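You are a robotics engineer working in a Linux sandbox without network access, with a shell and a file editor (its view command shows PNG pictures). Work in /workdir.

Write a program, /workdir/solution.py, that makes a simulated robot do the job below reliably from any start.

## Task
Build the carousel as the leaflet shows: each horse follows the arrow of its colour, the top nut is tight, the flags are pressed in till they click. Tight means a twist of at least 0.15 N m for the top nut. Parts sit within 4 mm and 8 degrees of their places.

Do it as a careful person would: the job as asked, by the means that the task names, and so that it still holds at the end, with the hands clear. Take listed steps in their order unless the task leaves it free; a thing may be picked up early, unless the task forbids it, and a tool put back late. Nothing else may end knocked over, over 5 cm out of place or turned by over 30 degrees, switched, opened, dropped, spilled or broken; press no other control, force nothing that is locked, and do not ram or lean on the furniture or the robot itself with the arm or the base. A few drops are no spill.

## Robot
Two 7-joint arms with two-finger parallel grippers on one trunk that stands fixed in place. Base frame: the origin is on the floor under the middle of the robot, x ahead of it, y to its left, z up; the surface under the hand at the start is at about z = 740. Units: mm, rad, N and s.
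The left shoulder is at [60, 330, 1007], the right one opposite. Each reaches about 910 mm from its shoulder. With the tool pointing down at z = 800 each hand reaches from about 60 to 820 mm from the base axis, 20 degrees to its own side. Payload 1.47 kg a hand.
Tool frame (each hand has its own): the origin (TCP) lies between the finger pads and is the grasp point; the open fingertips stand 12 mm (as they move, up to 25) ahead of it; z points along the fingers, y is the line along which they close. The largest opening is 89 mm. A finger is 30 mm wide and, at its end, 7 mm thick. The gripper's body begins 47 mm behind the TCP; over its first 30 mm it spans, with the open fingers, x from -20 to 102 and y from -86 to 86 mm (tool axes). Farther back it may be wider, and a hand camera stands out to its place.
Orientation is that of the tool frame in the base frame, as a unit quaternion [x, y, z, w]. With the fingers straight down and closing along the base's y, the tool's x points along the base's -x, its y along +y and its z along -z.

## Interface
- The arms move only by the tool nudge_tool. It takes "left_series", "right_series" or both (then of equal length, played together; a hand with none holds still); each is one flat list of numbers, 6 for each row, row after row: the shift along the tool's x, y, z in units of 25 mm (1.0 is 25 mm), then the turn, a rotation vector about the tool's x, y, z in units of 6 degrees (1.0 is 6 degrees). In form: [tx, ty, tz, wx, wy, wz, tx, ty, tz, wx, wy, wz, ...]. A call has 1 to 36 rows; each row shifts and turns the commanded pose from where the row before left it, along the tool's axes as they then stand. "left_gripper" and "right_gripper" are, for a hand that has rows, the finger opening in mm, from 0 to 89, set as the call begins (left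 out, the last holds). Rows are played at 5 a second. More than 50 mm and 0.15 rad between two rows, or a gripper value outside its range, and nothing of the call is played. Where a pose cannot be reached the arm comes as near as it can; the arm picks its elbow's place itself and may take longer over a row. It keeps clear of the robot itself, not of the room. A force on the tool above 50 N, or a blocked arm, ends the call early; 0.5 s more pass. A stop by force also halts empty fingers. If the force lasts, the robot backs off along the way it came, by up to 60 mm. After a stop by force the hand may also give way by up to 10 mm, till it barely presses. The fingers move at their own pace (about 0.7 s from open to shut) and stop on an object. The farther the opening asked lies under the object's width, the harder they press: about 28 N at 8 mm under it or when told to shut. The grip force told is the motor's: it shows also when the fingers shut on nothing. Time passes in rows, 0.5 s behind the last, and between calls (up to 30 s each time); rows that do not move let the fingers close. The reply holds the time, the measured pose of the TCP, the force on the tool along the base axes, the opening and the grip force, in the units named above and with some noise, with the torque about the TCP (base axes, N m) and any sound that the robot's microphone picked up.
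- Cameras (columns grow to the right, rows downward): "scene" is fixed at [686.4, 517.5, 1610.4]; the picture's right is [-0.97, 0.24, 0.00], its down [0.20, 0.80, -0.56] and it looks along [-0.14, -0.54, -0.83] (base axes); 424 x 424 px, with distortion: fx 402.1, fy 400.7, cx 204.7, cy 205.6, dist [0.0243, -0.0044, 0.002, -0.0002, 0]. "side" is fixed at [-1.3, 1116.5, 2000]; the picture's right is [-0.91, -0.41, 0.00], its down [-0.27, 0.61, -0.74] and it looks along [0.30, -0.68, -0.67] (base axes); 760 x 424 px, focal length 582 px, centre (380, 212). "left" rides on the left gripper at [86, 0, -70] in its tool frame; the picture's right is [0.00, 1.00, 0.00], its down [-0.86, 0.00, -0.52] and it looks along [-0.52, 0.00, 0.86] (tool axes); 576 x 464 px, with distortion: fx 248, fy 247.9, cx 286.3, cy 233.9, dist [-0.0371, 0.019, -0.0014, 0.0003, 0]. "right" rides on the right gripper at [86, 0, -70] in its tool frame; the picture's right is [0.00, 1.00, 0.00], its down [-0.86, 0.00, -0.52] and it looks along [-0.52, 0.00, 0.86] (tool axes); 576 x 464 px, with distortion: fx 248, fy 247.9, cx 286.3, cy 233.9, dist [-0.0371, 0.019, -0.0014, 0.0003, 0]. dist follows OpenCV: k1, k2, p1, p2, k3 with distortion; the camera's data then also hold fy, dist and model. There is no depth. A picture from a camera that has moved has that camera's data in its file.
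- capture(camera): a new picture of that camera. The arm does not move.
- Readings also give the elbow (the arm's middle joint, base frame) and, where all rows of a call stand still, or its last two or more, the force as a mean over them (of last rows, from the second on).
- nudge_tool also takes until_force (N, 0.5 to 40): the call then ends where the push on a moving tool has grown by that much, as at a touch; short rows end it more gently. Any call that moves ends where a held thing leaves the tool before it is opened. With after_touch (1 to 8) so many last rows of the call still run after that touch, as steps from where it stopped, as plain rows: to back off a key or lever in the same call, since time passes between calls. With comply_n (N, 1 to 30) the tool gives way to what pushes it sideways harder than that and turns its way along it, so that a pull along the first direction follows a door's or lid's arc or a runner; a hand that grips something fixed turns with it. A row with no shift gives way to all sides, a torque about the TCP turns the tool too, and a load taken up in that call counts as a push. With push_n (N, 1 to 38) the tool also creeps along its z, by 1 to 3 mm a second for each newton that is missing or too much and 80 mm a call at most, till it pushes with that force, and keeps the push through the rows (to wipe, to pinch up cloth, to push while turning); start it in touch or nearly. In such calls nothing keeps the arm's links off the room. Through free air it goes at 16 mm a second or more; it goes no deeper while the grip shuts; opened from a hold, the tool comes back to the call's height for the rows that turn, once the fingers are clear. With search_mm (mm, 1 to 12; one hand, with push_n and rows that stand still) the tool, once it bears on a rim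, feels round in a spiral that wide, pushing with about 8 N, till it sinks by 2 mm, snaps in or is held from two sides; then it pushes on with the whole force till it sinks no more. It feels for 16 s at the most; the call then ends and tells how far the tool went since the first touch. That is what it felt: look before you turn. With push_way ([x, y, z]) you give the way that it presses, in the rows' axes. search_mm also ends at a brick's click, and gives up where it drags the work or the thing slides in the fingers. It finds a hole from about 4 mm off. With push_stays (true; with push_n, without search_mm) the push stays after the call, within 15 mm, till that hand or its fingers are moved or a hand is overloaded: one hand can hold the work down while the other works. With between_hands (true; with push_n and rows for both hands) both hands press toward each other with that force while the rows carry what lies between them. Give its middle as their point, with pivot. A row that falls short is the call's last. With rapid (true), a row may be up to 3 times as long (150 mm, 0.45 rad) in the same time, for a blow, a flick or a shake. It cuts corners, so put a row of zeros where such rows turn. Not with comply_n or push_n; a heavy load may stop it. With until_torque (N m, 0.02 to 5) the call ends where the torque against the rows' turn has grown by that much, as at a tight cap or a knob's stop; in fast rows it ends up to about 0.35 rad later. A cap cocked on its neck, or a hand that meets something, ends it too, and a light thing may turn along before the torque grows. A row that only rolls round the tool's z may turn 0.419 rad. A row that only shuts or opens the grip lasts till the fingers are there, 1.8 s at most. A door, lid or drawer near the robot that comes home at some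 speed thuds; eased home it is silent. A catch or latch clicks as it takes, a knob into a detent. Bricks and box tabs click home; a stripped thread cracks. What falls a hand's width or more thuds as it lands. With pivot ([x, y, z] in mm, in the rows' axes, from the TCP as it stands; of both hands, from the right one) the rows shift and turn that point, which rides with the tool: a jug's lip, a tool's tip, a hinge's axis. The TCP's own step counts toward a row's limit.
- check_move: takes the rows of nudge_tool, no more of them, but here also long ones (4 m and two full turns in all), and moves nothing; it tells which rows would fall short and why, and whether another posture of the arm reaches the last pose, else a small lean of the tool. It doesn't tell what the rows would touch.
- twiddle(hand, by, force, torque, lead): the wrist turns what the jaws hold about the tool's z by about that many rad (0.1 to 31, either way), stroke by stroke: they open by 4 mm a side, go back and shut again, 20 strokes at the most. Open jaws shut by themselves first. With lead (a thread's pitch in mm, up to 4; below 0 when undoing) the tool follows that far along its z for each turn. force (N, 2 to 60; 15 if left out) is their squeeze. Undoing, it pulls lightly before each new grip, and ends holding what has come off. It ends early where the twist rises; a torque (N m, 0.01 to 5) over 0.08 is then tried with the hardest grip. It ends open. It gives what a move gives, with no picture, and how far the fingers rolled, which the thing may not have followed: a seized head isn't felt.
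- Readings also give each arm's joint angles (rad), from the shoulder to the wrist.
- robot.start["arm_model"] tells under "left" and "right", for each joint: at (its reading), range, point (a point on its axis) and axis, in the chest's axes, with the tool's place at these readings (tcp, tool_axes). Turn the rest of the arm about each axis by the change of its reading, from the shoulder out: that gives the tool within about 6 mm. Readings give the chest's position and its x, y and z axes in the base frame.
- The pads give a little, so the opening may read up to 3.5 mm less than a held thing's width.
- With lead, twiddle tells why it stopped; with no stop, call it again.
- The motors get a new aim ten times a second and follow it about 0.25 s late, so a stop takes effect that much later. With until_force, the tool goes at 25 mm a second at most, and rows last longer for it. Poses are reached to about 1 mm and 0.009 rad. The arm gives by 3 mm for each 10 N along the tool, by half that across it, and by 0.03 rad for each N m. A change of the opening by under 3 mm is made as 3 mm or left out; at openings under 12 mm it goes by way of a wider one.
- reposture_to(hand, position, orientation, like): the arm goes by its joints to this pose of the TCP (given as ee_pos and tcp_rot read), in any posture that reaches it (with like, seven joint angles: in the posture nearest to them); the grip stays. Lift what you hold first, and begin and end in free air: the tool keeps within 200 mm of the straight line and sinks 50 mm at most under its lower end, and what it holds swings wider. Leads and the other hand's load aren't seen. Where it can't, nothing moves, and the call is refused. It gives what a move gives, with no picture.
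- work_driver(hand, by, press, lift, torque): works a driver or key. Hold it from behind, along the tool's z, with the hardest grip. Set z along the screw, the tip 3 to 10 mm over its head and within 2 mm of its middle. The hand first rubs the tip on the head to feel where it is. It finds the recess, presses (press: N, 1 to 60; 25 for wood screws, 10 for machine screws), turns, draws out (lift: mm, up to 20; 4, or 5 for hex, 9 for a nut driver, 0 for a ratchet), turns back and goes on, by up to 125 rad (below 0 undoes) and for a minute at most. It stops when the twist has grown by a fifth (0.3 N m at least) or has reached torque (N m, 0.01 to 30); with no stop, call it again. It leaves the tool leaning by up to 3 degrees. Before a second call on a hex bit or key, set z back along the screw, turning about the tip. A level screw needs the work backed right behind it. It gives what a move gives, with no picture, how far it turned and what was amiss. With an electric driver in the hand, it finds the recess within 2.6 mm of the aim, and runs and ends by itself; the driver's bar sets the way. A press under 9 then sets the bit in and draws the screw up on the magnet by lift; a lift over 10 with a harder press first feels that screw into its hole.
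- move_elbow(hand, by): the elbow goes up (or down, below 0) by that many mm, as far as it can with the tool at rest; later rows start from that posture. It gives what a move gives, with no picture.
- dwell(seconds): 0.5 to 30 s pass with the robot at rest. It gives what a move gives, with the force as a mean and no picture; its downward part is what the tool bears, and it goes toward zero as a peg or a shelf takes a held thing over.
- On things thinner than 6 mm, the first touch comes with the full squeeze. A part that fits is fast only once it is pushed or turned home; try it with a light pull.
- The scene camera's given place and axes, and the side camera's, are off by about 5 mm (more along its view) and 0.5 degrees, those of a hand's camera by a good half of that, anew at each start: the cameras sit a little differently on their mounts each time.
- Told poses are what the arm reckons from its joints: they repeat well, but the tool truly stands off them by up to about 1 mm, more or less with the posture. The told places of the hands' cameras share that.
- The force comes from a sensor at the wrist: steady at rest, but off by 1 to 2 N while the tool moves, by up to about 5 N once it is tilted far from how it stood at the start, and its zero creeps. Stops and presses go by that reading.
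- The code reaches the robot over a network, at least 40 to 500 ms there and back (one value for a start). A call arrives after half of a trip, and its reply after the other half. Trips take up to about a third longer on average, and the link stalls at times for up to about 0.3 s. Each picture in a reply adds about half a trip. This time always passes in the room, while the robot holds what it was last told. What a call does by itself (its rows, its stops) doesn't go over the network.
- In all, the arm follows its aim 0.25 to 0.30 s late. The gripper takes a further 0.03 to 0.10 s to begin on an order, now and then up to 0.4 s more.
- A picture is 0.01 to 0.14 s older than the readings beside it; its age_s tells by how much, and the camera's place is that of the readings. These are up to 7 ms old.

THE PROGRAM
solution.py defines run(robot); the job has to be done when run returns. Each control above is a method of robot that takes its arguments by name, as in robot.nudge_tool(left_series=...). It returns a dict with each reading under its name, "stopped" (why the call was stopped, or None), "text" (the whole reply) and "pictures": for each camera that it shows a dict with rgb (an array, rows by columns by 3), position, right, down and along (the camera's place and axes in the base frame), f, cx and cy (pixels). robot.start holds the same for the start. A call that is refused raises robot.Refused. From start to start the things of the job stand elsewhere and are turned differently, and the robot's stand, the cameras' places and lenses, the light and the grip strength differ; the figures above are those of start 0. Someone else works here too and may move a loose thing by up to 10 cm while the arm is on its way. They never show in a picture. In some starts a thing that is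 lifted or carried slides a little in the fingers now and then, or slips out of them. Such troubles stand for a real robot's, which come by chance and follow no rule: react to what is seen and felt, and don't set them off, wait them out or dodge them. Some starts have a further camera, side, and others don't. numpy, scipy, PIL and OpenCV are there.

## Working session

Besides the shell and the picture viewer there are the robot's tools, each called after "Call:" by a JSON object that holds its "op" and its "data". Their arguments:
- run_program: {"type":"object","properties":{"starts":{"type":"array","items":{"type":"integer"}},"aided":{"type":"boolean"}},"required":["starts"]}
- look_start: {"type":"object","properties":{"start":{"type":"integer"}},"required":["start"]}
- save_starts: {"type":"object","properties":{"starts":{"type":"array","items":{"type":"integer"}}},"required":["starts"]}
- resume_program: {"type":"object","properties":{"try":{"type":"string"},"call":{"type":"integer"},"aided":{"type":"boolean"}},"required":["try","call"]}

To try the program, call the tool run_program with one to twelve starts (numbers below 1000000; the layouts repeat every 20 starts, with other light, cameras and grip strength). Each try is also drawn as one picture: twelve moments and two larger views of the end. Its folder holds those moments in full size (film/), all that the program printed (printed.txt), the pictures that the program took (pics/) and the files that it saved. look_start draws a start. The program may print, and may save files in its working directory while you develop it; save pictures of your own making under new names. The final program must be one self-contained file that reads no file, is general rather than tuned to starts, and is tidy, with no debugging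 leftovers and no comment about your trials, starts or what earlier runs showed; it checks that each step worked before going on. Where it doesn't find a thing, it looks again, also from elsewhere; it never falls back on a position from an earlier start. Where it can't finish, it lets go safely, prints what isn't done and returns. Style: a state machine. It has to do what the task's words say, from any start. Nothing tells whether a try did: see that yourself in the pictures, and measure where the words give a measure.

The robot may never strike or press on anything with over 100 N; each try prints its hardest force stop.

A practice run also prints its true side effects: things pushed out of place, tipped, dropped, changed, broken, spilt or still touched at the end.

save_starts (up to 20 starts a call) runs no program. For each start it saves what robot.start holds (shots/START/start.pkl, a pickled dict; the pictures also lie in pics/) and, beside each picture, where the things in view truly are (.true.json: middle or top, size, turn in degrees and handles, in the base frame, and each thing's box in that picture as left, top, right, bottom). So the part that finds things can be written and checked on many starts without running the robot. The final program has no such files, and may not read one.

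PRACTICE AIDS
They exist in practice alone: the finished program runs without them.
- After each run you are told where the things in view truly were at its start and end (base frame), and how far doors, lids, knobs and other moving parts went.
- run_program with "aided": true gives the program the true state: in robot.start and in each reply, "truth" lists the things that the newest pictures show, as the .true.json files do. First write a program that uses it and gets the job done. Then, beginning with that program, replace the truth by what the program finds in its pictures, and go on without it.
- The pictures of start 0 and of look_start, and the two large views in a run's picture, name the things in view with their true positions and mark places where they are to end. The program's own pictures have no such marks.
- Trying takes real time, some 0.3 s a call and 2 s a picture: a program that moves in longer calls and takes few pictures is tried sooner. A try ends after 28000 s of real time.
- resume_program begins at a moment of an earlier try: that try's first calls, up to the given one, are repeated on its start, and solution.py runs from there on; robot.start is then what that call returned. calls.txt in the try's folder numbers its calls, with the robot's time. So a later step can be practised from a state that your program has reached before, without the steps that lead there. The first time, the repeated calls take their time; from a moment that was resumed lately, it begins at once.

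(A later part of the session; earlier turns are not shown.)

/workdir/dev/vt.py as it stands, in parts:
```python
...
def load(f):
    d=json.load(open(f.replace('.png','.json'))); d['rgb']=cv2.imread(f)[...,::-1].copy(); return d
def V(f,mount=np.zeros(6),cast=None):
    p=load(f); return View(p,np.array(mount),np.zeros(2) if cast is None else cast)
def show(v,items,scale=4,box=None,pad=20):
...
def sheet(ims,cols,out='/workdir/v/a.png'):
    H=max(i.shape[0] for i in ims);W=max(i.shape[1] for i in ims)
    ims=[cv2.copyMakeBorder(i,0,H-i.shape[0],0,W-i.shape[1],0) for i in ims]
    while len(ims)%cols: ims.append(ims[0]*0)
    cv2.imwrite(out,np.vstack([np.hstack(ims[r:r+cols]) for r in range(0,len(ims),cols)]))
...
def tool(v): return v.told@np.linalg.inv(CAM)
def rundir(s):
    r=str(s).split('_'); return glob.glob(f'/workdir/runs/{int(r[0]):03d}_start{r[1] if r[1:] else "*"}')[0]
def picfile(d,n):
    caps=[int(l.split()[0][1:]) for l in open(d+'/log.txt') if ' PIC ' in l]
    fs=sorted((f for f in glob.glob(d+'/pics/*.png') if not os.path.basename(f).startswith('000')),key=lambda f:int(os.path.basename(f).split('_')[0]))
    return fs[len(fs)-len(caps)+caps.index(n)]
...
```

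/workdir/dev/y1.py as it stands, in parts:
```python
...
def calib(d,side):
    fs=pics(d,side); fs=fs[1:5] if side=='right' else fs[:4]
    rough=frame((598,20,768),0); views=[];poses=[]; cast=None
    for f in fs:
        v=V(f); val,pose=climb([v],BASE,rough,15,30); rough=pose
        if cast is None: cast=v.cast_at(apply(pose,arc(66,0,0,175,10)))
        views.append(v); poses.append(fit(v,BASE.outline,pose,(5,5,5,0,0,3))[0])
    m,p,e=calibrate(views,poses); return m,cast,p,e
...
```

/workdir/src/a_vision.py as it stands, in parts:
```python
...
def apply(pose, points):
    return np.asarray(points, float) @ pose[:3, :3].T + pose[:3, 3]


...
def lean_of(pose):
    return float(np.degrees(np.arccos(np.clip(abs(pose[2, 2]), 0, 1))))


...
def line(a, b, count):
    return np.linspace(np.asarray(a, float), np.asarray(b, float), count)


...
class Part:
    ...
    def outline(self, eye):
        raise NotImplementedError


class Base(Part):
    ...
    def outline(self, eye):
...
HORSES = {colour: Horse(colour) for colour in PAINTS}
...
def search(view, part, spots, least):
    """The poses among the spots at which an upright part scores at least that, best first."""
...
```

View /workdir/v/a.png

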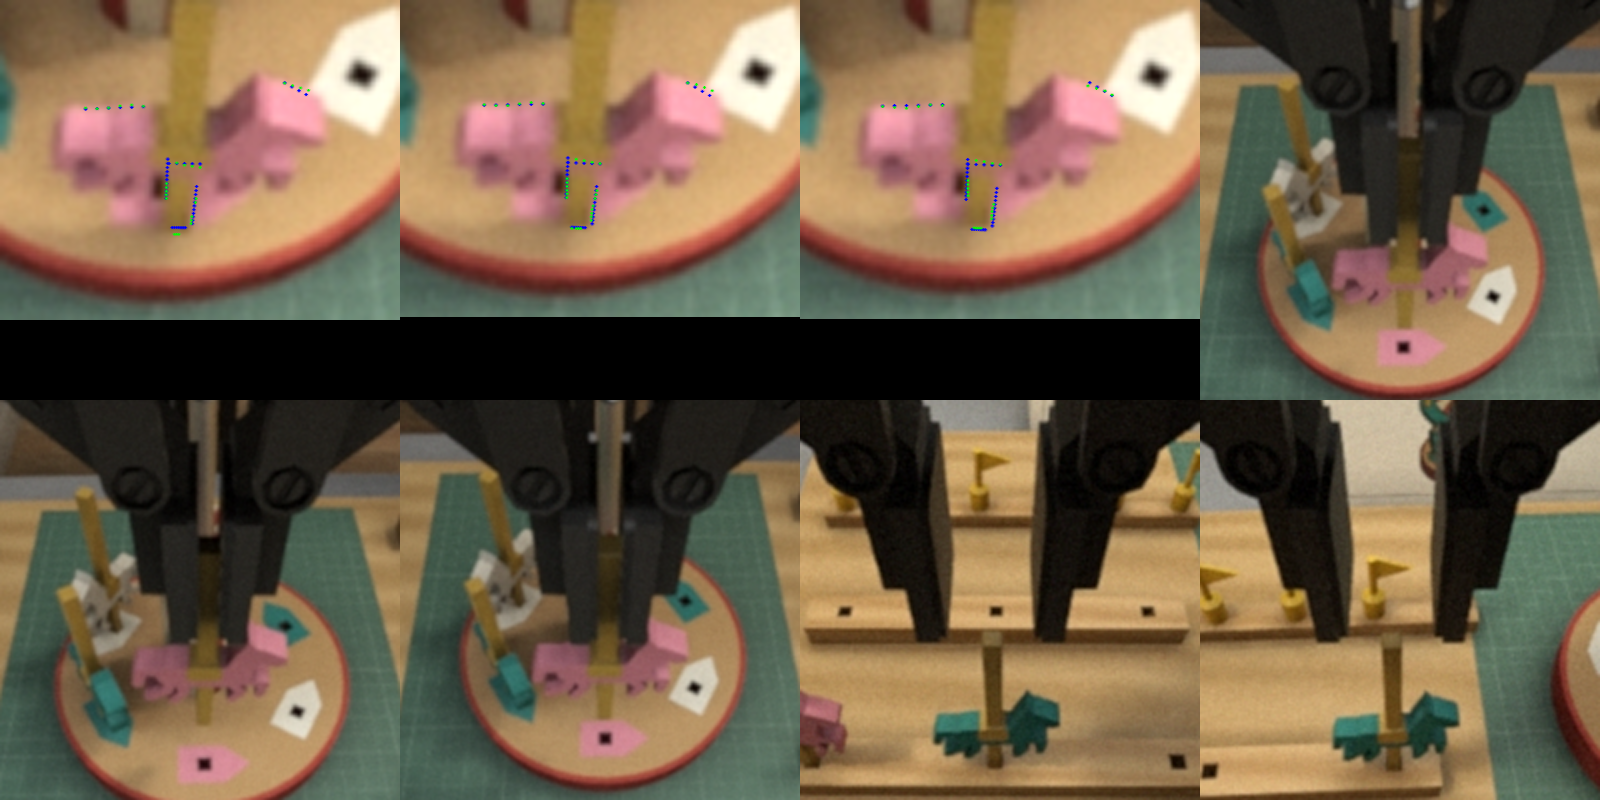

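```bash
cd /workdir; cat dev/tail.py; for f in runs/0{29,30,31,32,33,34}_start*/log.txt; do python3 - $f <<'E'
import sys,re
on=False;out=[]
for l in open(sys.argv[1]):
    m=re.match(r'== (\w+) after #(\d+) (.*) (\d+)$',l)
    if m:
        if m.group(1)=='HAND_OVER' and not on: on=True; out.append('\n  '+m.group(3)+':')
        if m.group(1)=='NEXT': on=False
        if on: out.append(m.group(1)[:4]+'#'+m.group(2))
if out: print(sys.argv[1],' '.join(out))
E
done
```

```text
# ======== DEV TAIL
import pickle, io, base64, time, traceback
np.set_printoptions(precision=2, suppress=True, linewidth=220)
_LOG = open("log.txt", "w"); _N = [0]; _FITS = []; _SEEN = {}; _TRUTH = []; _STATE = [None]; _HUNTS = []; _VIEWS = []
def log(*a): print(*a, file=_LOG, flush=True)
def P(p): return f"{p[:3,3]} y{yaw_of(p):.1f} l{np.degrees(p[:2,2])}"
_PARTS = {p.name: p for p in (BASE, COLUMN, DISC, ROOF, NUT, FLAG, *HORSES.values())}
_call = Link.call
def _logged(self, control, **k):
    try:
        r = _call(self, control, **k)
    except Exception as e:
        log("REFUSED", control, e); raise
    _N[0] += 1
    h = k.get("hand") or k.get("camera") or ("left" if "left_series" in k else "right")
    if control == "capture":
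        log(f"#{_N[0]} PIC {h}")
        if "truth" in r and JOB[0].steps:
            j = JOB[0]; at = j.arm.pose[:3, 3]
            _TRUTH.extend(r["truth"])
            for t in r["truth"]:
                c = t.get("centre") or t.get("top")
                if apart(c, at) < 45 and _STATE[0] != "RECOVER": log("      T", t["name"], c, t.get("yaw"), t.get("tilt"))
            for t in r["truth"]:
                c = np.array(t.get("centre") or t.get("top")); seen = _SEEN.setdefault(t["name"], [])
                if min([np.linalg.norm(c - o) for o in seen] + [999]) > 12:
                    if _N[0] > 30 and apart(c, at) > 45 and apart(c, j.base) > 80: log("      MOVED", t["name"], c, t.get("yaw"), t.get("tilt"))
                    if c[2] < 830: seen.append(c)
    else:
        R = Rotation.from_quat(r[h + "_tcp_rot"]).as_matrix()
        o = {a: b for a, b in k.items() if not a.endswith("series") and a not in ("hand", "position", "orientation", "like", "push_way")}
        x = [e for e in r["text"].split("\n") if "joints allow" not in e and not e.startswith(("left_", "right_", "chest", "time_s", "stops so", "stopped in", "truth"))]
        log(f"#{_N[0]} {r['time_s']} {control[:4]} {h[0]} n{len(k.get(h + '_series', [])) // 6}", o or "", r[h + "_ee_pos"], f"b{bearing(R[:, 0]):.1f}", np.degrees(-R[:2, 2]).round(1), "F", r[h + "_contact_force"], "Mz", r[h + "_moment"][2], "op", r[h + "_opening"],
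            "q7", r[h + "_joint angles"][6], ("STOP " + r["stopped"][r["stopped"].find("):") + 3:][:60]) if r["stopped"] else "", x or "")
    return r
Link.call = _logged
_fit, _climb = fit, climb
def fit(view, outline, pose, doubt, prior=None, pivot=None):
    p, k = _fit(view, outline, pose, doubt, prior, pivot)
    name = outline.__self__.name
    if traceback.extract_stack(limit=2)[0].name in ("measure_grip", "locate", "<listcomp>", "straighten"):
        _TRIED.append((k, name, p, view.camera)); return p, k
    log("   fit", name, k, P(p), "d", (p - pose)[:3, 3]); _FITS.append((_N[0], name, p, view.camera, k))
    return p, k
def climb(views, part, pose, reach, swing):
    v, p = _climb(views, part, pose, reach, swing)
    if traceback.extract_stack(limit=2)[0].name not in ("search", "survey", "locate"):
        log("   climb", part.name, round(v, 2), P(p), "d", (p - pose)[:3, 3]); _FITS.append((_N[0], part.name, p, views[0].camera, -v))
    return v, p
_TRIED = []
def _multi(fn, get):
    f = getattr(Job, fn)
    def g(self, view, **k):
        _TRIED.clear(); before = get(self); r = f(self, view, **k); p = get(self)
        ks = [t[0] for t in _TRIED]; m = min(_TRIED, key=lambda t: np.abs(t[2] - p).sum())
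        extra = f"grip {self.grip[:3,3]} sw {np.degrees(self.grip[:2,2])}" if fn == "measure_grip" else r
        log("  ", fn, m[1], m[0], f"(first {ks[0]} max {max(ks)})", P(p), "d", (p - before)[:3, 3], extra); _FITS.append((_N[0], m[1], p, view.camera, m[0]))
        return r
    setattr(Job, fn, g)
_multi("measure_grip", lambda j: j.held); _multi("locate", lambda j: j.base @ j.marker[1])
def _ax(p): return f"{p[:3,3].round()} ax{np.degrees(np.arccos(min(1, p[2,2]))):.0f}@{bearing(p[:3,2]):.0f} y{yaw_of(p):.0f}"
def _tl(t): return f"{t[:3,3].round()} tilt{lean_of(t):.0f}@{bearing(-t[:3,2]):.0f} cam{yaw_of(t):.0f}"
def _after(cls, fn, say):
    f = getattr(cls, fn)
    def g(self, *a, **k):
        t = time.process_time(); r = f(self, *a, **k); s = say(self, r, *a)
        if s: log("  >", fn, s, f"{time.process_time() - t:.0f}s")
        return r
    setattr(cls, fn, g)
def _hulled(h, r, *a):
    name = {"column": "striped column", "roof": "striped roof", "flag": "flag peg"}.get(h.part.name, h.part.name)
    c = apply(r[1], (7 * (h.part is FLAG), 0, h.part.height / 2))
    tr = [t for t in _TRUTH[-150:][::-1] if t["name"] == name and all(k is not h.part or apart(t["centre"], p) > 10 or t.get("tilt", 0) > 5 for k, p in h.known)]
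    t = tr[0] if tr else None
    _HUNTS.append(dict(n=_N[0], part=h.part.name, known=[(k.name, p) for k, p in h.known], views=_VIEWS[-len(h.sights):], share=r[0], pose=r[1], truth=t, board=JOB[0].board)); pickle.dump(_HUNTS, open("hunts.pkl", "wb"))
    return f"{r[0]:.2f} {_ax(r[1])}" + (f" TRUE {t['centre']} tilt {t.get('tilt', 0)} err {(c - t['centre']).round()}" if t else "")
_after(Hull, "add", lambda h, r, v, place: _VIEWS.append((_N[0], v.camera, JOB[0].arm.cast, place)))
_after(Hull, "find", _hulled); _after(Hull, "refine", _hulled)
_after(Job, "settled", lambda j, r, p: _ax(r))
_after(Job, "plan_pinch", lambda j, r, p: _STATE[0] == "PICK_UP" and (f"{r.arm.side} {_tl(r.tool)} m{r.merit:.0f} w{r.width} op{r.opening} rights {r.rights}" if r else "NONE"))
_after(Arm, "travel", lambda a, r, p: _STATE[0] in ("SET_DOWN", "DRAG", "PICK_UP", "HAND_OVER") and f"{r} {_tl(p)}")
class _Pk(pickle.Pickler):
    def persistent_id(s, o):
        if isinstance(o, Canopy): return ("C", o.roof.tolist())
        if isinstance(o, Part): return "P" + o.name
        if isinstance(o, Link): return "L"
        if isinstance(o, Arm): return "A" + o.side
        if o is Step: return "S"
JOB = [None]; _STATES = {}
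def _dump(job, name):
    f = io.BytesIO(); _Pk(f).dump((name, {k: v for k, v in job.__dict__.items() if k != "steps"}, [s.__dict__ for s in job.steps or []], [a.__dict__ for a in job.arms]))
    _STATES[_N[0]] = f.getvalue(); pickle.dump(_STATES, open("states.pkl", "wb")); pickle.dump(_FITS, open("fits.pkl", "wb"))
def _wrap(name):
    f = getattr(Job, name.lower())
    def g(self):
        _STATE[0] = name; _dump(self, name); log(f"== {name} after #{_N[0]}", self.step.part.name if self.steps else "", len(self.steps or []))
        if STOP and self.steps is not None and STOP(name, self): raise SystemExit
        r = f(self)
        if name == "SURVEY":
            for p, l in self.loose.items(): log("   ", p.name, [(round(q[0, 3]), round(q[1, 3]), round(yaw_of(q))) for q in l])
        if name == "CALIBRATE" and self.base is not None:
            log("   ", P(self.base))
            for a in self.arms: log("    cast", a.side, a.cast, "mount", a.mount, "offset", a.offset)
        return r
    setattr(Job, name.lower(), g)
for _s in State:
    if hasattr(Job, _s.name.lower()): _wrap(_s.name)
RESUME = STOP = None
def run(robot):
    t = time.time()
    try:
        if RESUME is None:
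            JOB[0] = job = Job(robot); PATCH(job); job.run()
        else:
            _N[0] = RESUME[0]; link = Link(robot); arms = {s: Arm.__new__(Arm) for s in ("right", "left")}
            class U(pickle.Unpickler):
                def persistent_load(s, i): return Canopy(np.array(i[1])) if i[0] == "C" else _PARTS[i[1:]] if i[0] == "P" else link if i == "L" else Step if i == "S" else arms[i[1:]]
            name, d, steps, ad = U(io.BytesIO(base64.b64decode(RESUME[1]))).load()
            JOB[0] = job = Job.__new__(Job); job.__dict__.update(d); job.rights = d.get("rights", d.get("erects")); job.steps = []
            for s in steps:
                job.steps.append(Step(s["part"], s["seat"])); job.steps[-1].__dict__.update(s)
            for a in ad: arms[a["side"]].__dict__.update(a)
            for a in job.arms:
                if np.abs(a.aim - a.pose).max() > 5: a.aim = a.pose
            PATCH(job)
            job.run(State[name])
    except SystemExit:
        print("dev stop")
    finally:
        pickle.dump(_FITS, open("fits.pkl", "wb")); print("calls", _N[0], "real", round(time.time() - t), "sim", JOB[0].link.readings["time_s"])
def PATCH(job): pass
runs/029_start101/log.txt 
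  pink horse: HAND#165 CARR#173 AIM#176 INSE#178 RELE#182 CHEC#184 
  flag: HAND#529 CARR#537 AIM#541 INSE#545 RELE#550 CHEC#552
runs/030_start107/log.txt 
  flag: HAND#484 CARR#492 AIM#495 INSE#497 RELE#501 CHEC#503
runs/032_start118/log.txt 
  teal horse: HAND#140 CARR#148 RECO#150 APPR#168 GRAS#171 CARR#176 AIM#179 INSE#181 RELE#185 CHEC#187 
  flag: HAND#599 CARR#607 AIM#611 INSE#613 RELE#616 CHEC#618
runs/033_start100/log.txt 
  white horse: HAND#151 CARR#160 AIM#163 INSE#165 RELE#169 CHEC#171 
  pink horse: HAND#294 CARR#303 AIM#306 INSE#308 RELE#312 CHEC#314 
  white horse: HAND#354 CARR#363 AIM#366 INSE#368 RELE#372 CHEC#374 
  teal horse: HAND#448 CARR#457 AIM#460 INSE#462 RELE#467 CHEC#469 
  pink horse: HAND#510 CARR#519 AIM#523 INSE#525 RELE#529 CHEC#531
runs/033_start102/log.txt 
  white horse: HAND#120 CARR#130 AIM#133 INSE#135 RELE#139 CHEC#141 
  teal horse: HAND#197 CARR#206 AIM#209 INSE#211 RELE#215 CHEC#217 
  white horse: HAND#345 CARR#354 AIM#357 INSE#361 RELE#365 CHEC#367 
  pink horse: HAND#455 CARR#464 AIM#467 INSE#469 RELE#473 CHEC#475
runs/033_start103/log.txt 
  white horse: HAND#198 CARR#207 AIM#210 INSE#212 RELE#217 CHEC#219 
  teal horse: HAND#262 CARR#271 AIM#274 INSE#280 AIM#286 INSE#290 AIM#296 INSE#300 AIM#304 INSE#310 RELE#314 CHEC#316 
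  pink horse: HAND#390 CARR#399 AIM#402 INSE#406 RELE#411 CHEC#413 
  teal horse: HAND#504 CARR#513 AIM#516 INSE#522 RELE#526 CHEC#528 
  pink horse: HAND#568 CARR#577 AIM#581 INSE#583 RELE#588 CHEC#590
runs/033_start104/log.txt 
  teal horse: HAND#141 CARR#150 AIM#153 INSE#155 RELE#160 CHEC#162 
  teal horse: HAND#308 SET_#316 RECO#324 PICK#344 SET_#350 RECO#358 PICK#377 HAND#383 CARR#392 AIM#395 INSE#397 RELE#401 CHEC#403
runs/034_start105/log.txt 
  flag: HAND#173 CARR#183 AIM#186 INSE#188 RELE#192 CHEC#194 
  flag: HAND#476 CARR#486 AIM#490 INSE#494 RELE#498 CHEC#500 
  flag: HAND#577 CARR#586 AIM#589 INSE#593 AIM#600 INSE#604 RELE#610 CHEC#612
runs/034_start106/log.txt 
  flag: HAND#167 CARR#176 AIM#179 INSE#181 RELE#184 CHEC#186 
  flag: HAND#263 CARR#272 AIM#275 INSE#277 RELE#282 CHEC#284 
  flag: HAND#362 CARR#372 AIM#375 INSE#377 AIM#382 INSE#386 RELE#390 CHEC#392
```

```bash
cd /workdir; awk '/== CARRY after #271/,/== NEXT after #317/' runs/033_start103/log.txt | cut -c1-330 | head -110
```

```text
== CARRY after #271 teal horse 14
#272 761.6 nudg r n1  [500.4, -127.3, 987.4] b89.9 [  0.2 -28.6] F [0.1, 0.6, 0.9] Mz 0.0 op 6.0 q7 -1.656  
#273 767.7 nudg r n24  [626.4, -28.1, 987.4] b-61.2 [-0.  0.] F [0.1, 0.7, 0.6] Mz 0.0 op 6.0 q7 1.59  
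#274 PIC right
      T teal horse [627.0, -29.0, 938.0] 29.0 4
   measure_grip teal horse 41 (first 29 max 42) [624.26 -25.27 886.39] y28.9 l[ 1.87 -3.47] d [-2.14  2.83 -0.01] grip [ -3.52   0.51 101.01] sw [3.94 0.03]
   locate base 181 (first 181 max 181) [601.37  18.96 768.9 ] y-1.3 l[0. 0.] d [0.41 0.35 0.  ] True
== AIM after #274 teal horse 14
#275 773.9 nudg r n17 {'until_force': 3.5} [626.2, -24.5, 903.5] b-61.5 [-2.1  3.2] F [0.3, 0.7, 0.9] Mz -0.01 op 6.0 q7 1.646  
#276 PIC right
      T teal horse [628.0, -28.0, 854.0] 29.0 0
   locate base 184 (first 184 max 184) [601.34  19.08 768.9 ] y-1.3 l[0. 0.] d [-0.02  0.12  0.  ] True
   measure_grip teal horse 31 (first 20 max 31) [626.91 -25.73 798.6 ] y28.3 l[-0.29  0.2 ] d [-0.82  1.63 -3.88] grip [ -5.6    0.47 104.76] sw [ 3.52 -0.12]
#277 777.2 nudg r n1 {'until_force': 3.5} [627.0, -26.2, 907.5] b-61.0 [-1.8  2.9] F [0.0, 0.8, 0.5] Mz -0.01 op 6.0 q7 1.627  
#278 PIC right
      T teal horse [629.0, -30.0, 858.0] 29.0 1
   locate base 182 (first 182 max 182) [601.15  19.21 768.9 ] y-1.4 l[0. 0.] d [-0.19  0.12  0.  ] True
   measure_grip teal horse 28 (first 22 max 30) [627.75 -28.47 806.36] y29.2 l[ 0.08 -0.39] d [ 0.67 -1.64  3.76] grip [ -3.62   0.68 101.1 ] sw [ 3.76 -0.01]
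#279 780.5 nudg r n1 {'until_force': 3.5} [626.2, -24.0, 903.6] b-61.5 [-1.8  3.1] F [0.0, 0.6, 0.7] Mz 0.0 op 6.0 q7 1.641  
#280 PIC right
      T teal horse [628.0, -28.0, 854.0] 29.0 1
   locate base 182 (first 182 max 183) [601.25  18.94 768.9 ] y-1.4 l[0. 0.] d [ 0.11 -0.27 -0.  ] True
   measure_grip teal horse 27 (first 27 max 36) [628.62 -29.77 802.82] y28.5 l[-1.55  3.19] d [ 1.6  -3.23  0.35] grip [ -0.01   0.81 100.97] sw [-0.01 -0.27]
== INSERT after #280 teal horse 14
#281 785.4 nudg r n7 {'until_force': 3.5} [627.6, -27.2, 873.6] b-61.3 [-0.5 -0.2] F [0.0, 0.5, 0.6] Mz -0.01 op 6.0 q7 1.6  
#282 786.2 nudg r n1  [626.1, -27.8, 873.1] b-61.3 [-0.5 -0.1] F [0.1, 0.6, 0.7] Mz 0.0 op 6.0 q7 1.6  
#283 787.1 nudg r n1  [626.2, -27.7, 873.3] b-61.3 [-0.5 -0.1] F [0.1, 0.6, 0.6] Mz 0.0 op 6.0 q7 1.6  
#284 788.7 nudg r n7 {'until_force': 7.0} [626.9, -27.0, 868.3] b-61.3 [-0.5 -0.1] F [0.2, 0.5, 1.4] Mz 0.0 op 6.0 q7 1.602 STOP the force on the tool changed by as much as was asked; the c 
#285 806.0 nudg r n5 {'push_n': 10, 'search_mm': 3} [628.2, -28.8, 867.5] b-61.8 [-0.7 -0.9] F [0.8, 3.0, 6.6] Mz -0.01 op 6.0 q7 1.593  ['the right tool went since the first touch: [0.7, -1.9, -0.6]']
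#286 807.4 nudg r n4  [628.2, -31.5, 897.3] b-61.4 [-0.2 -0.1] F [0.0, 0.5, 0.3] Mz -0.01 op 6.0 q7 1.585  
== AIM after #286 teal horse 14
#287 808.5 nudg r n2 {'until_force': 3.5} [626.1, -27.5, 902.0] b-61.4 [-0.2 -0.1] F [0.3, 0.6, 0.5] Mz -0.01 op 6.0 q7 1.59  
#288 PIC right
      T teal horse [627.0, -29.0, 854.0] 29.0 3
   locate base 175 (first 175 max 175) [603.25  17.92 768.9 ] y-0.8 l[0. 0.] d [ 1.99 -1.02 -0.  ] True
   measure_grip teal horse 31 (first 31 max 37) [624.77 -25.5  800.85] y28.7 l[ 0.87 -2.12] d [-0.99  2.13 -0.17] grip [ -2.36   0.66 101.15] sw [ 2.26 -0.01]
#289 813.1 nudg r n1 {'until_force': 3.5} [628.5, -26.6, 903.2] b-60.9 [-1.3  1.9] F [0.3, 0.5, 0.4] Mz -0.01 op 6.0 q7 1.607  
#290 PIC right
      T teal horse [630.0, -29.0, 855.0] 29.0 1
   locate base 179 (first 179 max 180) [603.49  18.17 768.9 ] y-0.8 l[0. 0.] d [ 0.25  0.24 -0.  ] True
   measure_grip teal horse 35 (first 25 max 35) [628.87 -27.72 802.12] y29.1 l[ 0.27 -0.77] d [-0.12  0.56  0.08] grip [ -2.9    0.5  101.05] sw [ 3.11 -0.02]
== INSERT after #290 teal horse 14
#291 818.1 nudg r n7 {'until_force': 3.5} [628.1, -26.6, 872.6] b-60.9 [-1.4  2.6] F [0.2, 0.6, 0.9] Mz -0.01 op 6.0 q7 1.618  
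#292 818.9 nudg r n1  [628.3, -26.5, 873.0] b-60.9 [-1.4  2.6] F [0.1, 0.7, 1.0] Mz 0.0 op 6.0 q7 1.618  
#293 819.8 nudg r n1  [628.2, -26.5, 872.9] b-60.9 [-1.4  2.6] F [0.0, 0.7, 0.9] Mz 0.0 op 6.0 q7 1.618  
#294 821.5 nudg r n7 {'until_force': 7.0} [629.1, -26.3, 867.6] b-60.9 [-1.4  2.6] F [-0.2, 0.4, 1.0] Mz -0.01 op 6.0 q7 1.618 STOP the force on the tool changed by as much as was asked; the c 
#295 838.7 nudg r n5 {'push_n': 10, 'search_mm': 3} [631.2, -24.4, 867.1] b-61.6 [-1.2  2.6] F [-2.6, 0.3, 8.9] Mz -0.02 op 6.0 q7 1.623  ['the right tool went since the first touch: [1.7, 1.6, -0.8]']
#296 840.2 nudg r n4  [630.9, -25.8, 897.1] b-61.1 [-1.3  2.6] F [0.2, 0.3, 0.7] Mz -0.01 op 6.0 q7 1.609  
== AIM after #296 teal horse 14
#297 841.2 nudg r n2 {'until_force': 3.5} [628.4, -25.6, 903.2] b-60.6 [-1.8  2.9] F [0.1, 0.4, 0.6] Mz -0.01 op 6.0 q7 1.609  
#298 PIC right
      T teal horse [631.0, -31.0, 855.0] 29.0 4
   locate base 179 (first 179 max 179) [605.59  17.99 768.9 ] y-0.0 l[0. 0.] d [ 2.1  -0.18 -0.  ] True
   measure_grip teal horse 37 (first 37 max 38) [632.02 -32.91 802.42] y29.2 l[-1.91  3.59] d [ 2.37 -4.49  0.26] grip [  2.19   0.64 101.09] sw [-0.69 -0.22]
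#299 845.7 nudg r n1 {'until_force': 3.5} [631.0, -26.0, 903.2] b-59.7 [-0.2 -0.7] F [0.2, 0.6, 0.6] Mz 0.0 op 6.0 q7 1.55  
#300 PIC right
      T teal horse [633.0, -29.0, 855.0] 30.0 1
   locate base 175 (first 175 max 175) [605.25  18.41 768.9 ] y-0.0 l[0. 0.] d [-0.35  0.43  0.  ] True
   measure_grip teal horse 37 (first 37 max 37) [632.06 -27.41 802.19] y30.0 l[-0.47  0.29] d [ 0.09 -0.36  0.09] grip [  2.54   0.75 100.99] sw [-0.92 -0.28]
== INSERT after #300 teal horse 14
#301 851.3 nudg r n7 {'until_force': 3.5} [632.3, -25.3, 873.0] b-59.7 [ 0.1 -0.7] F [0.1, 0.9, 0.8] Mz 0.01 op 6.0 q7 1.546  
#302 853.0 nudg r n7 {'until_force': 7.0} [632.7, -25.3, 867.2] b-59.7 [ 0.1 -0.7] F [-0.2, 0.5, 1.8] Mz -0.01 op 6.0 q7 1.546 STOP the force on the tool changed by as much as was asked; the c 
#303 870.3 nudg r n5 {'push_n': 10, 'search_mm': 3} [634.4, -23.0, 866.7] b-60.3 [ 0.  -1.1] F [-2.6, 0.5, 9.0] Mz -0.02 op 6.0 q7 1.55  ['the right tool went since the first touch: [1.5, 2.0, -0.6]']
#304 871.7 nudg r n4  [634.1, -25.0, 896.5] b-59.5 [-0.2 -0.8] F [0.0, 0.7, 0.3] Mz -0.01 op 6.0 q7 1.538  
== AIM after #304 teal horse 14
#305 872.8 nudg r n2 {'until_force': 3.5} [632.0, -26.6, 903.6] b-59.5 [ 0.2 -1. ] F [0.3, 0.5, 0.7] Mz 0.0 op 6.0 q7 1.532  
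#306 PIC right
      T teal horse [634.0, -29.0, 856.0] 30.0 2
   locate base 176 (first 176 max 176) [605.43  17.82 768.9 ] y0.0 l[0. 0.] d [ 0.19 -0.59  0.  ] True
   measure_grip teal horse 29 (first 25 max 32) [630.17 -22.85 787.28] y30.5 l[ 0.65 -1.59] d [ -2.12   4.49 -15.3 ] grip [ -2.14   0.39 116.38] sw [ 0.7  -0.11]
#307 877.7 nudg r n4 {'until_force': 3.5} [633.1, -28.4, 918.8] b-60.0 [-0.2  0.4] F [0.1, 0.6, 0.5] Mz 0.0 op 6.0 q7 1.552  
#308 PIC right
      T teal horse [635.0, -32.0, 871.0] 30.0 3
   locate base 172 (first 172 max 173) [605.84  17.77 768.9 ] y0.0 l[0. 0.] d [ 0.41 -0.05 -0.  ] True
   measure_grip teal horse 35 (first 35 max 35) [634.15 -31.65 817.75] y29.9 l[-0.27  1.15] d [ 2.08 -4.16 15.34] grip [  2.61   0.67 101.08] sw [-0.72 -0.32]
#309 882.0 nudg r n4 {'until_force': 3.5} [632.2, -26.4, 902.9] b-60.0 [ 0.2 -1. ] F [0.1, 0.4, 0.7] Mz 0.0 op 6.0 q7 1.541  
#310 PIC right
      T teal horse [634.0, -30.0, 855.0] 30.0 2
   locate base 174 (first 174 max 174) [605.56  18.1  768.9 ] y0.1 l[0. 0.] d [-0.28  0.33 -0.  ] True
   measure_grip teal horse 33 (first 25 max 33) [633.87 -29.29 801.93] y29.8 l[-1.05  1.63] d [ 1.29 -2.12  0.14] grip [  5.09   0.61 100.89] sw [-2.93 -0.26]
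== INSERT after #310 teal horse 14
#311 886.5 nudg r n7 {'until_force': 3.5} [631.7, -27.9, 873.0] b-60.1 [ 1.3 -2.8] F [0.1, 0.9, 0.7] Mz 0.0 op 6.0 q7 1.515  
#312 887.4 nudg r n1  [631.7, -28.0, 873.0] b-60.1 [ 1.3 -2.8] F [0.2, 0.9, 0.6] Mz 0.0 op 6.0 q7 1.515  
#313 888.2 nudg r n1  [631.7, -28.0, 873.0] b-60.1 [ 1.3 -2.8] F [0.2, 1.0, 0.7] Mz 0.01 op 6.0 q7 1.515  
#314 890.3 nudg r n7 {'until_force': 7.0} [630.7, -27.9, 851.9] b-60.0 [ 1.2 -3. ] F [0.5, 1.7, 1.2] Mz 0.01 op 6.0 q7 1.511  
== RELEASE after #314 teal horse 14
#315 891.6 nudg r n2 {'right_gripper': 17.0} [630.7, -27.9, 851.9] b-60.2 [ 1.4 -2.7] F [0.2, 0.6, 1.0] Mz 0.0 op 16.8 q7 1.515  
#316 893.1 nudg r n4  [631.5, -28.3, 905.2] b-60.2 [ 1.4 -2.7] F [0.4, 0.7, 0.8] Mz 0.0 op 16.8 q7 1.517  
== CHECK after #316 teal horse 14
#317 PIC right
      T teal horse [632.0, -29.0, 804.0] 30.0 0
   locate base 167 (first 167 max 168) [605.33  16.96 768.9 ] y-0.5 l[0. 0.] d [-0.24 -1.14 -0.  ] True
   climb teal horse 0.77 [632.12 -30.47 753.9 ] y28.8 l[0. 0.] d [ 0.68 -1.3   0.  ]
== NEXT after #317 pink horse 13
```

```bash
cd /workdir; tail -5 dev/vt.py; cat > dev/y3.py <<'E'
exec(open('/workdir/dev/y1.py').read().split("if __name__")[0])
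import pickle
out=[]
for d in sorted(glob.glob('/workdir/runs/03[0-4]_start*')+glob.glob('/workdir/runs/029_start*')):
    if not os.path.exists(d+'/log.txt'): continue
    txt=open(d+'/log.txt').read(); handed=False; T=[]; n=0; g=0
    fits=pickle.load(open(d+'/fits.pkl','rb')); cams={f[0]:f[3] for f in fits}
    casts={s:np.array(re.search('cast '+s+r' \[(.*?)\]',txt).group(1).split(),float) for s in ('left','right') if 'cast '+s in txt}
    offs={s:np.array(re.search('cast '+s+r' .*offset \[(.*?)\]',txt).group(1).split(),float) for s in casts}
    if not casts: continue
    for l in txt.split('\n'):
        if l.startswith('== HAND_OVER'): handed=True; g+=1
        if l.startswith(('== GRASP','== NEXT')): handed=False; g+=1
        m=re.match(r'#(\d+) PIC (\w+)',l)
        if m: n=int(m.group(1)); side=m.group(2); T=[]
        m=re.match(r' +T (.*) \[(.*)\] (\S+) (\S+)',l)
        if m: T.append((m.group(1),np.array(m.group(2).split(','),float),m.group(3),m.group(4)))
        m=re.match(r' +measure_grip (\w+ horse|flag) .*grip \[(.*?)\] sw \[(.*?)\]',l)
        if m:
            f=picfile(d,n); p=load(f); t=tool(V(f)); name=m.group(1)
            c=[x for x in T if x[0].startswith(name)]
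            if not c: continue
            c=min(c,key=lambda x:np.linalg.norm(x[1]-apply(t,(0,0,40))))
            out.append(dict(run=d.split('/')[-1],n=n,g=g,f=f,cam=cams[n],cast=casts[side],off=offs[side],name=name,handed=handed,centre=c[1],yaw=float(c[2]),tilt=float(c[3]) if c[3]!='None' else 0,grip=np.array(m.group(2).split(),float),sw=np.array(m.group(3).split(),float),tool=t))
pickle.dump(out,open('/workdir/dev/inhand.pkl','wb'))
print(len(out),sum(o['handed'] for o in out))
for o in out:
    if o['handed'] and 'horse' in o['name']:
        c=apply(np.linalg.inv(o['tool']),o['centre']); e=o['grip']+51*np.array([np.sin(np.radians(o['sw'][0])),0,-1])
        print(o['run'],o['n'],o['name'][:4],'true c',c.round(1),'tilt',o['tilt'],'toollean',round(lean_of(o['tool']),1),'| est c',e.round(1),'sw',o['sw'][0].round(1),'err',(e-c).round(1)[[0,2]])
E
python3 dev/y3.py
```

```text
    for k,name,p,cam,sc in pickle.load(open(d+'/fits.pkl','rb')):
        if k==n: last[name]=p; v.camera=cam; v.eye=cam[:3,3]
    return v,last
PARTS={p.name:p for p in (BASE,COLUMN,DISC,ROOF,NUT,FLAG,*HORSES.values())}
PARTS['canopy']=Canopy(frame(8*UP))
108 63
033_start100 163 whit true c [ 0.   0.2 46.6] tilt 0.0 toollean 0.0 | est c [-1.4  0.2 50. ] sw 0.9 err [-1.4  3.4]
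033_start100 165 whit true c [-0.3  0.  47.2] tilt 0.0 toollean 0.5 | est c [-1.5  0.6 49.9] sw 0.9 err [-1.1  2.8]
033_start100 306 pink true c [ 0.2  0.9 47.2] tilt 0.0 toollean 0.0 | est c [ 0.3  0.6 50. ] sw 0.3 err [0.1 2.8]
033_start100 308 pink true c [-0.1  0.6 48. ] tilt 1.0 toollean 0.0 | est c [ 0.1  0.2 50. ] sw 0.4 err [0.2 2.1]
033_start100 366 whit true c [-0.5  0.  48.1] tilt 0.0 toollean 0.0 | est c [-0.1  0.6 50.1] sw 1.0 err [0.4 2. ]
033_start100 368 whit true c [-0.5 -0.7 54.6] tilt 0.0 toollean 0.2 | est c [ 0.9  0.4 54.9] sw -0.3 err [1.4 0.3]
033_start100 460 teal true c [-2.7 -0.5 47.3] tilt 0.0 toollean 0.0 | est c [-3.1  0.4 49.8] sw 0.8 err [-0.4  2.5]
033_start100 462 teal true c [-3.3 -0.7 47.8] tilt 1.0 toollean 0.8 | est c [-3.   0.3 49.8] sw 0.7 err [0.2 2. ]
033_start100 523 pink true c [ 2.1 -0.5 47.9] tilt 0.0 toollean 0.0 | est c [ 0.7  0.5 50.1] sw 0.2 err [-1.4  2.2]
033_start100 525 pink true c [ 2.2 -1.  47.8] tilt 0.0 toollean 0.0 | est c [ 0.5  0.4 50.1] sw 0.1 err [-1.7  2.2]
033_start102 133 whit true c [-0.5  1.7 50.3] tilt 0.0 toollean 0.0 | est c [ 0.8 -0.3 50.1] sw 0.6 err [ 1.3 -0.2]
033_start102 135 whit true c [-0.4  1.7 50.3] tilt 1.0 toollean 0.7 | est c [ 0.7 -0.1 50.1] sw 0.7 err [ 1.1 -0.2]
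033_start102 209 teal true c [-1.8 -0.5 50.9] tilt 0.0 toollean 0.0 | est c [ 0.1 -0.6 50. ] sw 0.7 err [ 1.9 -0.9]
033_start102 211 teal true c [-2.5 -0.  51.3] tilt 0.0 toollean 0.4 | est c [ 0.1 -0.2 50.1] sw 0.6 err [ 2.6 -1.2]
033_start102 357 whit true c [-2.7 -0.1 48.6] tilt 0.0 toollean 0.6 | est c [-2.4 -0.2 49.8] sw 1.6 err [0.3 1.1]
033_start102 359 whit true c [-2.4  0.  49.5] tilt 2.0 toollean 1.5 | est c [-2.7 -0.2 49.8] sw 3.1 err [-0.3  0.2]
033_start102 361 whit true c [-2.5 -0.3 49.2] tilt 3.0 toollean 3.1 | est c [-2.3 -0.1 49.7] sw 1.3 err [0.2 0.5]
033_start102 467 pink true c [ 1.6  1.1 48.5] tilt 0.0 toollean 0.0 | est c [-0.3 -0.4 50. ] sw 0.5 err [-1.9  1.6]
033_start102 469 pink true c [ 1.3  0.6 48.5] tilt 1.0 toollean 0.3 | est c [-0.2 -0.5 50. ] sw 0.4 err [-1.6  1.5]
033_start103 210 whit true c [ 0.9  0.8 49. ] tilt 0.0 toollean 0.4 | est c [ 0.3  0.5 50.1] sw 0.6 err [-0.6  1. ]
033_start103 212 whit true c [ 1.3  0.5 49.8] tilt 0.0 toollean 0.8 | est c [ 0.3  0.8 50. ] sw 0.4 err [-1.   0.3]
033_start103 274 teal true c [ 1.1  0.2 48.3] tilt 4.0 toollean 0.6 | est c [-0.   0.5 50. ] sw 3.9 err [-1.1  1.7]
033_start103 276 teal true c [ 0.5  0.8 48.6] tilt 0.0 toollean 3.9 | est c [-2.5  0.5 53.8] sw 3.5 err [-3.   5.1]
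033_start103 278 teal true c [ 0.8  0.8 48.9] tilt 1.0 toollean 3.4 | est c [-0.3  0.7 50.1] sw 3.8 err [-1.1  1.2]
033_start103 280 teal true c [ 1.1  1.1 49.5] tilt 1.0 toollean 3.5 | est c [-0.   0.8 50. ] sw -0.0 err [-1.1  0.5]
033_start103 288 teal true c [ 1.7  0.9 47.9] tilt 3.0 toollean 0.0 | est c [-0.3  0.7 50.2] sw 2.3 err [-2.1  2.2]
033_start103 290 teal true c [ 1.3  0.6 47.9] tilt 1.0 toollean 2.3 | est c [-0.1  0.5 50. ] sw 3.1 err [-1.4  2.1]
033_start103 298 teal true c [ 3.1  1.2 47.8] tilt 4.0 toollean 3.4 | est c [ 1.6  0.6 50.1] sw -0.7 err [-1.5  2.3]
033_start103 300 teal true c [ 3.1  0.7 47.5] tilt 1.0 toollean 0.5 | est c [ 1.7  0.8 50. ] sw -0.9 err [-1.4  2.5]
033_start103 306 teal true c [ 3.8  0.7 47. ] tilt 2.0 toollean 1.1 | est c [-1.5  0.4 65.4] sw 0.7 err [-5.3 18.3]
033_start103 308 teal true c [ 3.8  0.8 47.3] tilt 3.0 toollean 0.7 | est c [ 2.   0.7 50.1] sw -0.7 err [-1.8  2.8]
033_start103 310 teal true c [ 4.5  0.9 47.1] tilt 2.0 toollean 0.9 | est c [ 2.5  0.6 49.9] sw -2.9 err [-2.   2.7]
033_start103 402 pink true c [-3.  -1.2 46.9] tilt 0.0 toollean 0.0 | est c [-2.6  0.2 49.7] sw 1.6 err [0.4 2.8]
033_start103 404 pink true c [-3.7 -1.6 47.2] tilt 2.0 toollean 1.6 | est c [-2.5  0.2 49.8] sw 0.3 err [1.2 2.5]
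033_start103 406 pink true c [-3.1 -1.6 47.6] tilt 1.0 toollean 0.5 | est c [-2.6  0.2 49.8] sw 0.5 err [0.5 2.2]
033_start103 516 teal true c [-0.8 -0.9 48.5] tilt 0.0 toollean 0.0 | est c [-1.3  1.1 49.9] sw 0.2 err [-0.4  1.4]
033_start103 518 teal true c [-0.1 -0.8 48.9] tilt 0.0 toollean 0.2 | est c [-1.4  0.5 49.9] sw 0.4 err [-1.2  1. ]
033_start103 520 teal true c [-0.8 -0.6 49.2] tilt 1.0 toollean 0.0 | est c [-1.2  0.7 49.9] sw 0.2 err [-0.3  0.7]
033_start103 522 teal true c [-1.  -0.4 48.6] tilt 1.0 toollean 0.0 | est c [-1.2  0.6 49.9] sw 0.2 err [-0.2  1.3]
033_start103 581 pink true c [ 0.5 -0.1 47.8] tilt 2.0 toollean 0.0 | est c [-0.6  0.6 49.9] sw -0.7 err [-1.2  2. ]
033_start103 583 pink true c [ 0.8  0.  48.3] tilt 1.0 toollean 0.9 | est c [-0.6  0.5 49.9] sw -0.9 err [-1.3  1.5]
033_start104 153 teal true c [ 1.4 -0.3 49.4] tilt 2.0 toollean 0.0 | est c [ 2.2  0.1 50. ] sw -1.0 err [0.9 0.6]
033_start104 155 teal true c [ 1.1  0.4 49.3] tilt 1.0 toollean 0.9 | est c [ 2.2 -0.4 50. ] sw -1.2 err [1.1 0.7]
033_start104 395 teal true c [-0.3  1.9 49. ] tilt 0.0 toollean 0.0 | est c [-1.6  0.6 50. ] sw 0.3 err [-1.3  0.9]
033_start104 397 teal true c [-0.   1.6 48.9] tilt 0.0 toollean 0.0 | est c [-1.4  0.5 49.9] sw 0.1 err [-1.4  1. ]
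```

```bash
cd /workdir; cat > dev/y4.py <<'E'
exec(open('/workdir/dev/y1.py').read().split("if __name__")[0])
import pickle
d=rundir('35_131'); m,cast,base,e=calib(d,'right'); part=HORSES['pink']
D=pickle.load(open('/workdir/dev/inhand.pkl','rb'))
def full(eye):
    B=np.array(part.BODY+part.BODY[:1],float); out=[]
    for y in (-4,4):
        for a,b in zip(B,B[1:]): out.append(('pink',line((a[0],y,a[1]),(b[0],y,b[1]),4)))
    return out+part.outline(eye)
ims=[]
for run,n in (('033_start100',306),('033_start102',467),('033_start102',209),('033_start102',135),('033_start103',280),('033_start103',310)):
    o=[o for o in D if o['run']==run and o['n']==n][0]; v=V(o['f'],cast=o['cast']); v.camera=o['cam']; v.eye=o['cam'][:3,3]
    fits=pickle.load(open(f'/workdir/runs/{run}/fits.pkl','rb')); p=[f[2] for f in fits if f[0]==n and 'horse' in f[1]][0]
    ims.append(show(v,[(full if n in (306,209) else HORSES[o['name'].split()[0]].outline,p)],box=640,pad=12))
sheet(ims,3)
E
python3 dev/y4.py
```

```text
(no output)
```

View /workdir/v/a.png

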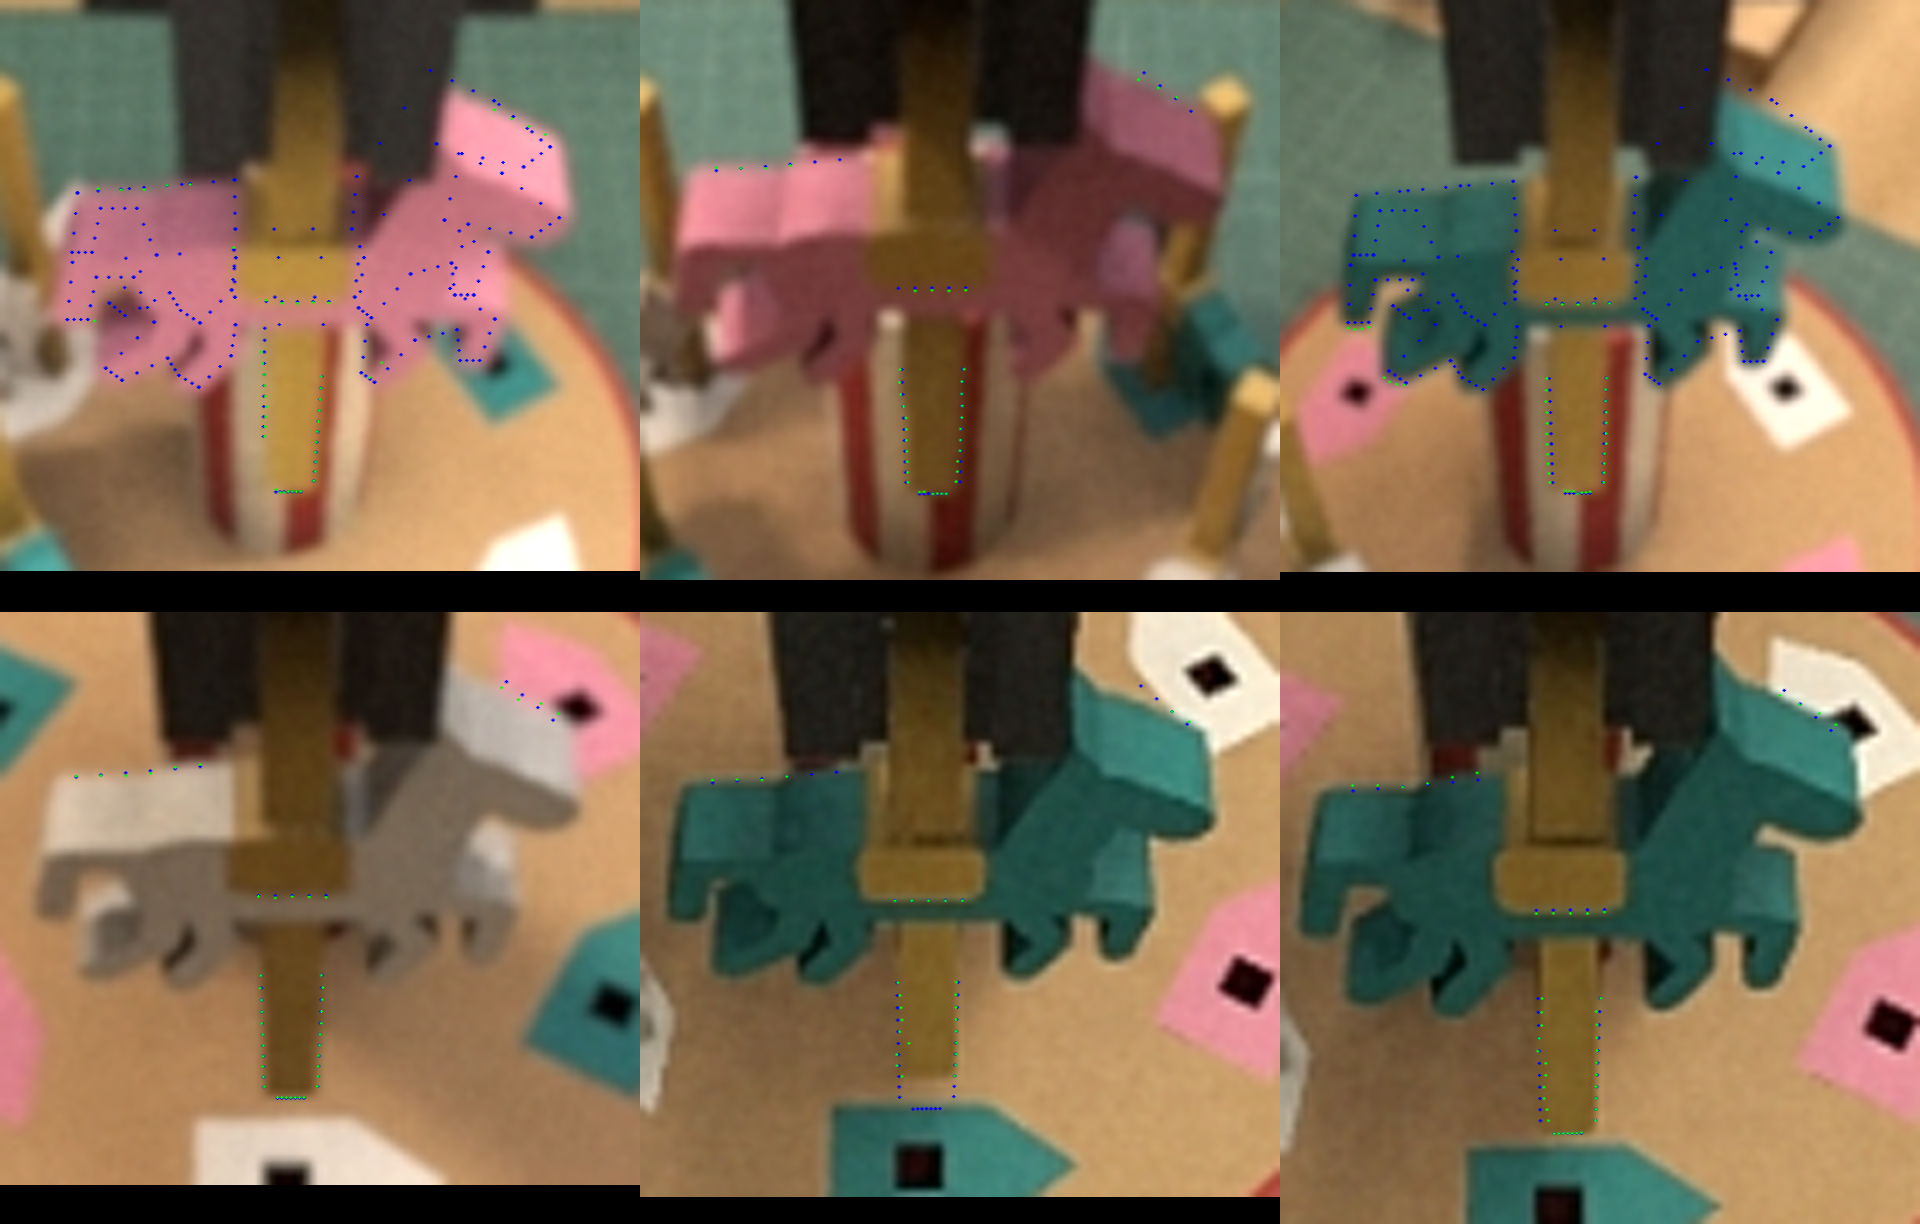

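Call:
{"op": "save_starts", "data": {"starts": [131]}}

```text
shots/131: start.pkl, pics/000_scene.true.json, pics/000_right.true.json, pics/000_left.true.json, pics/000_side.true.json
```

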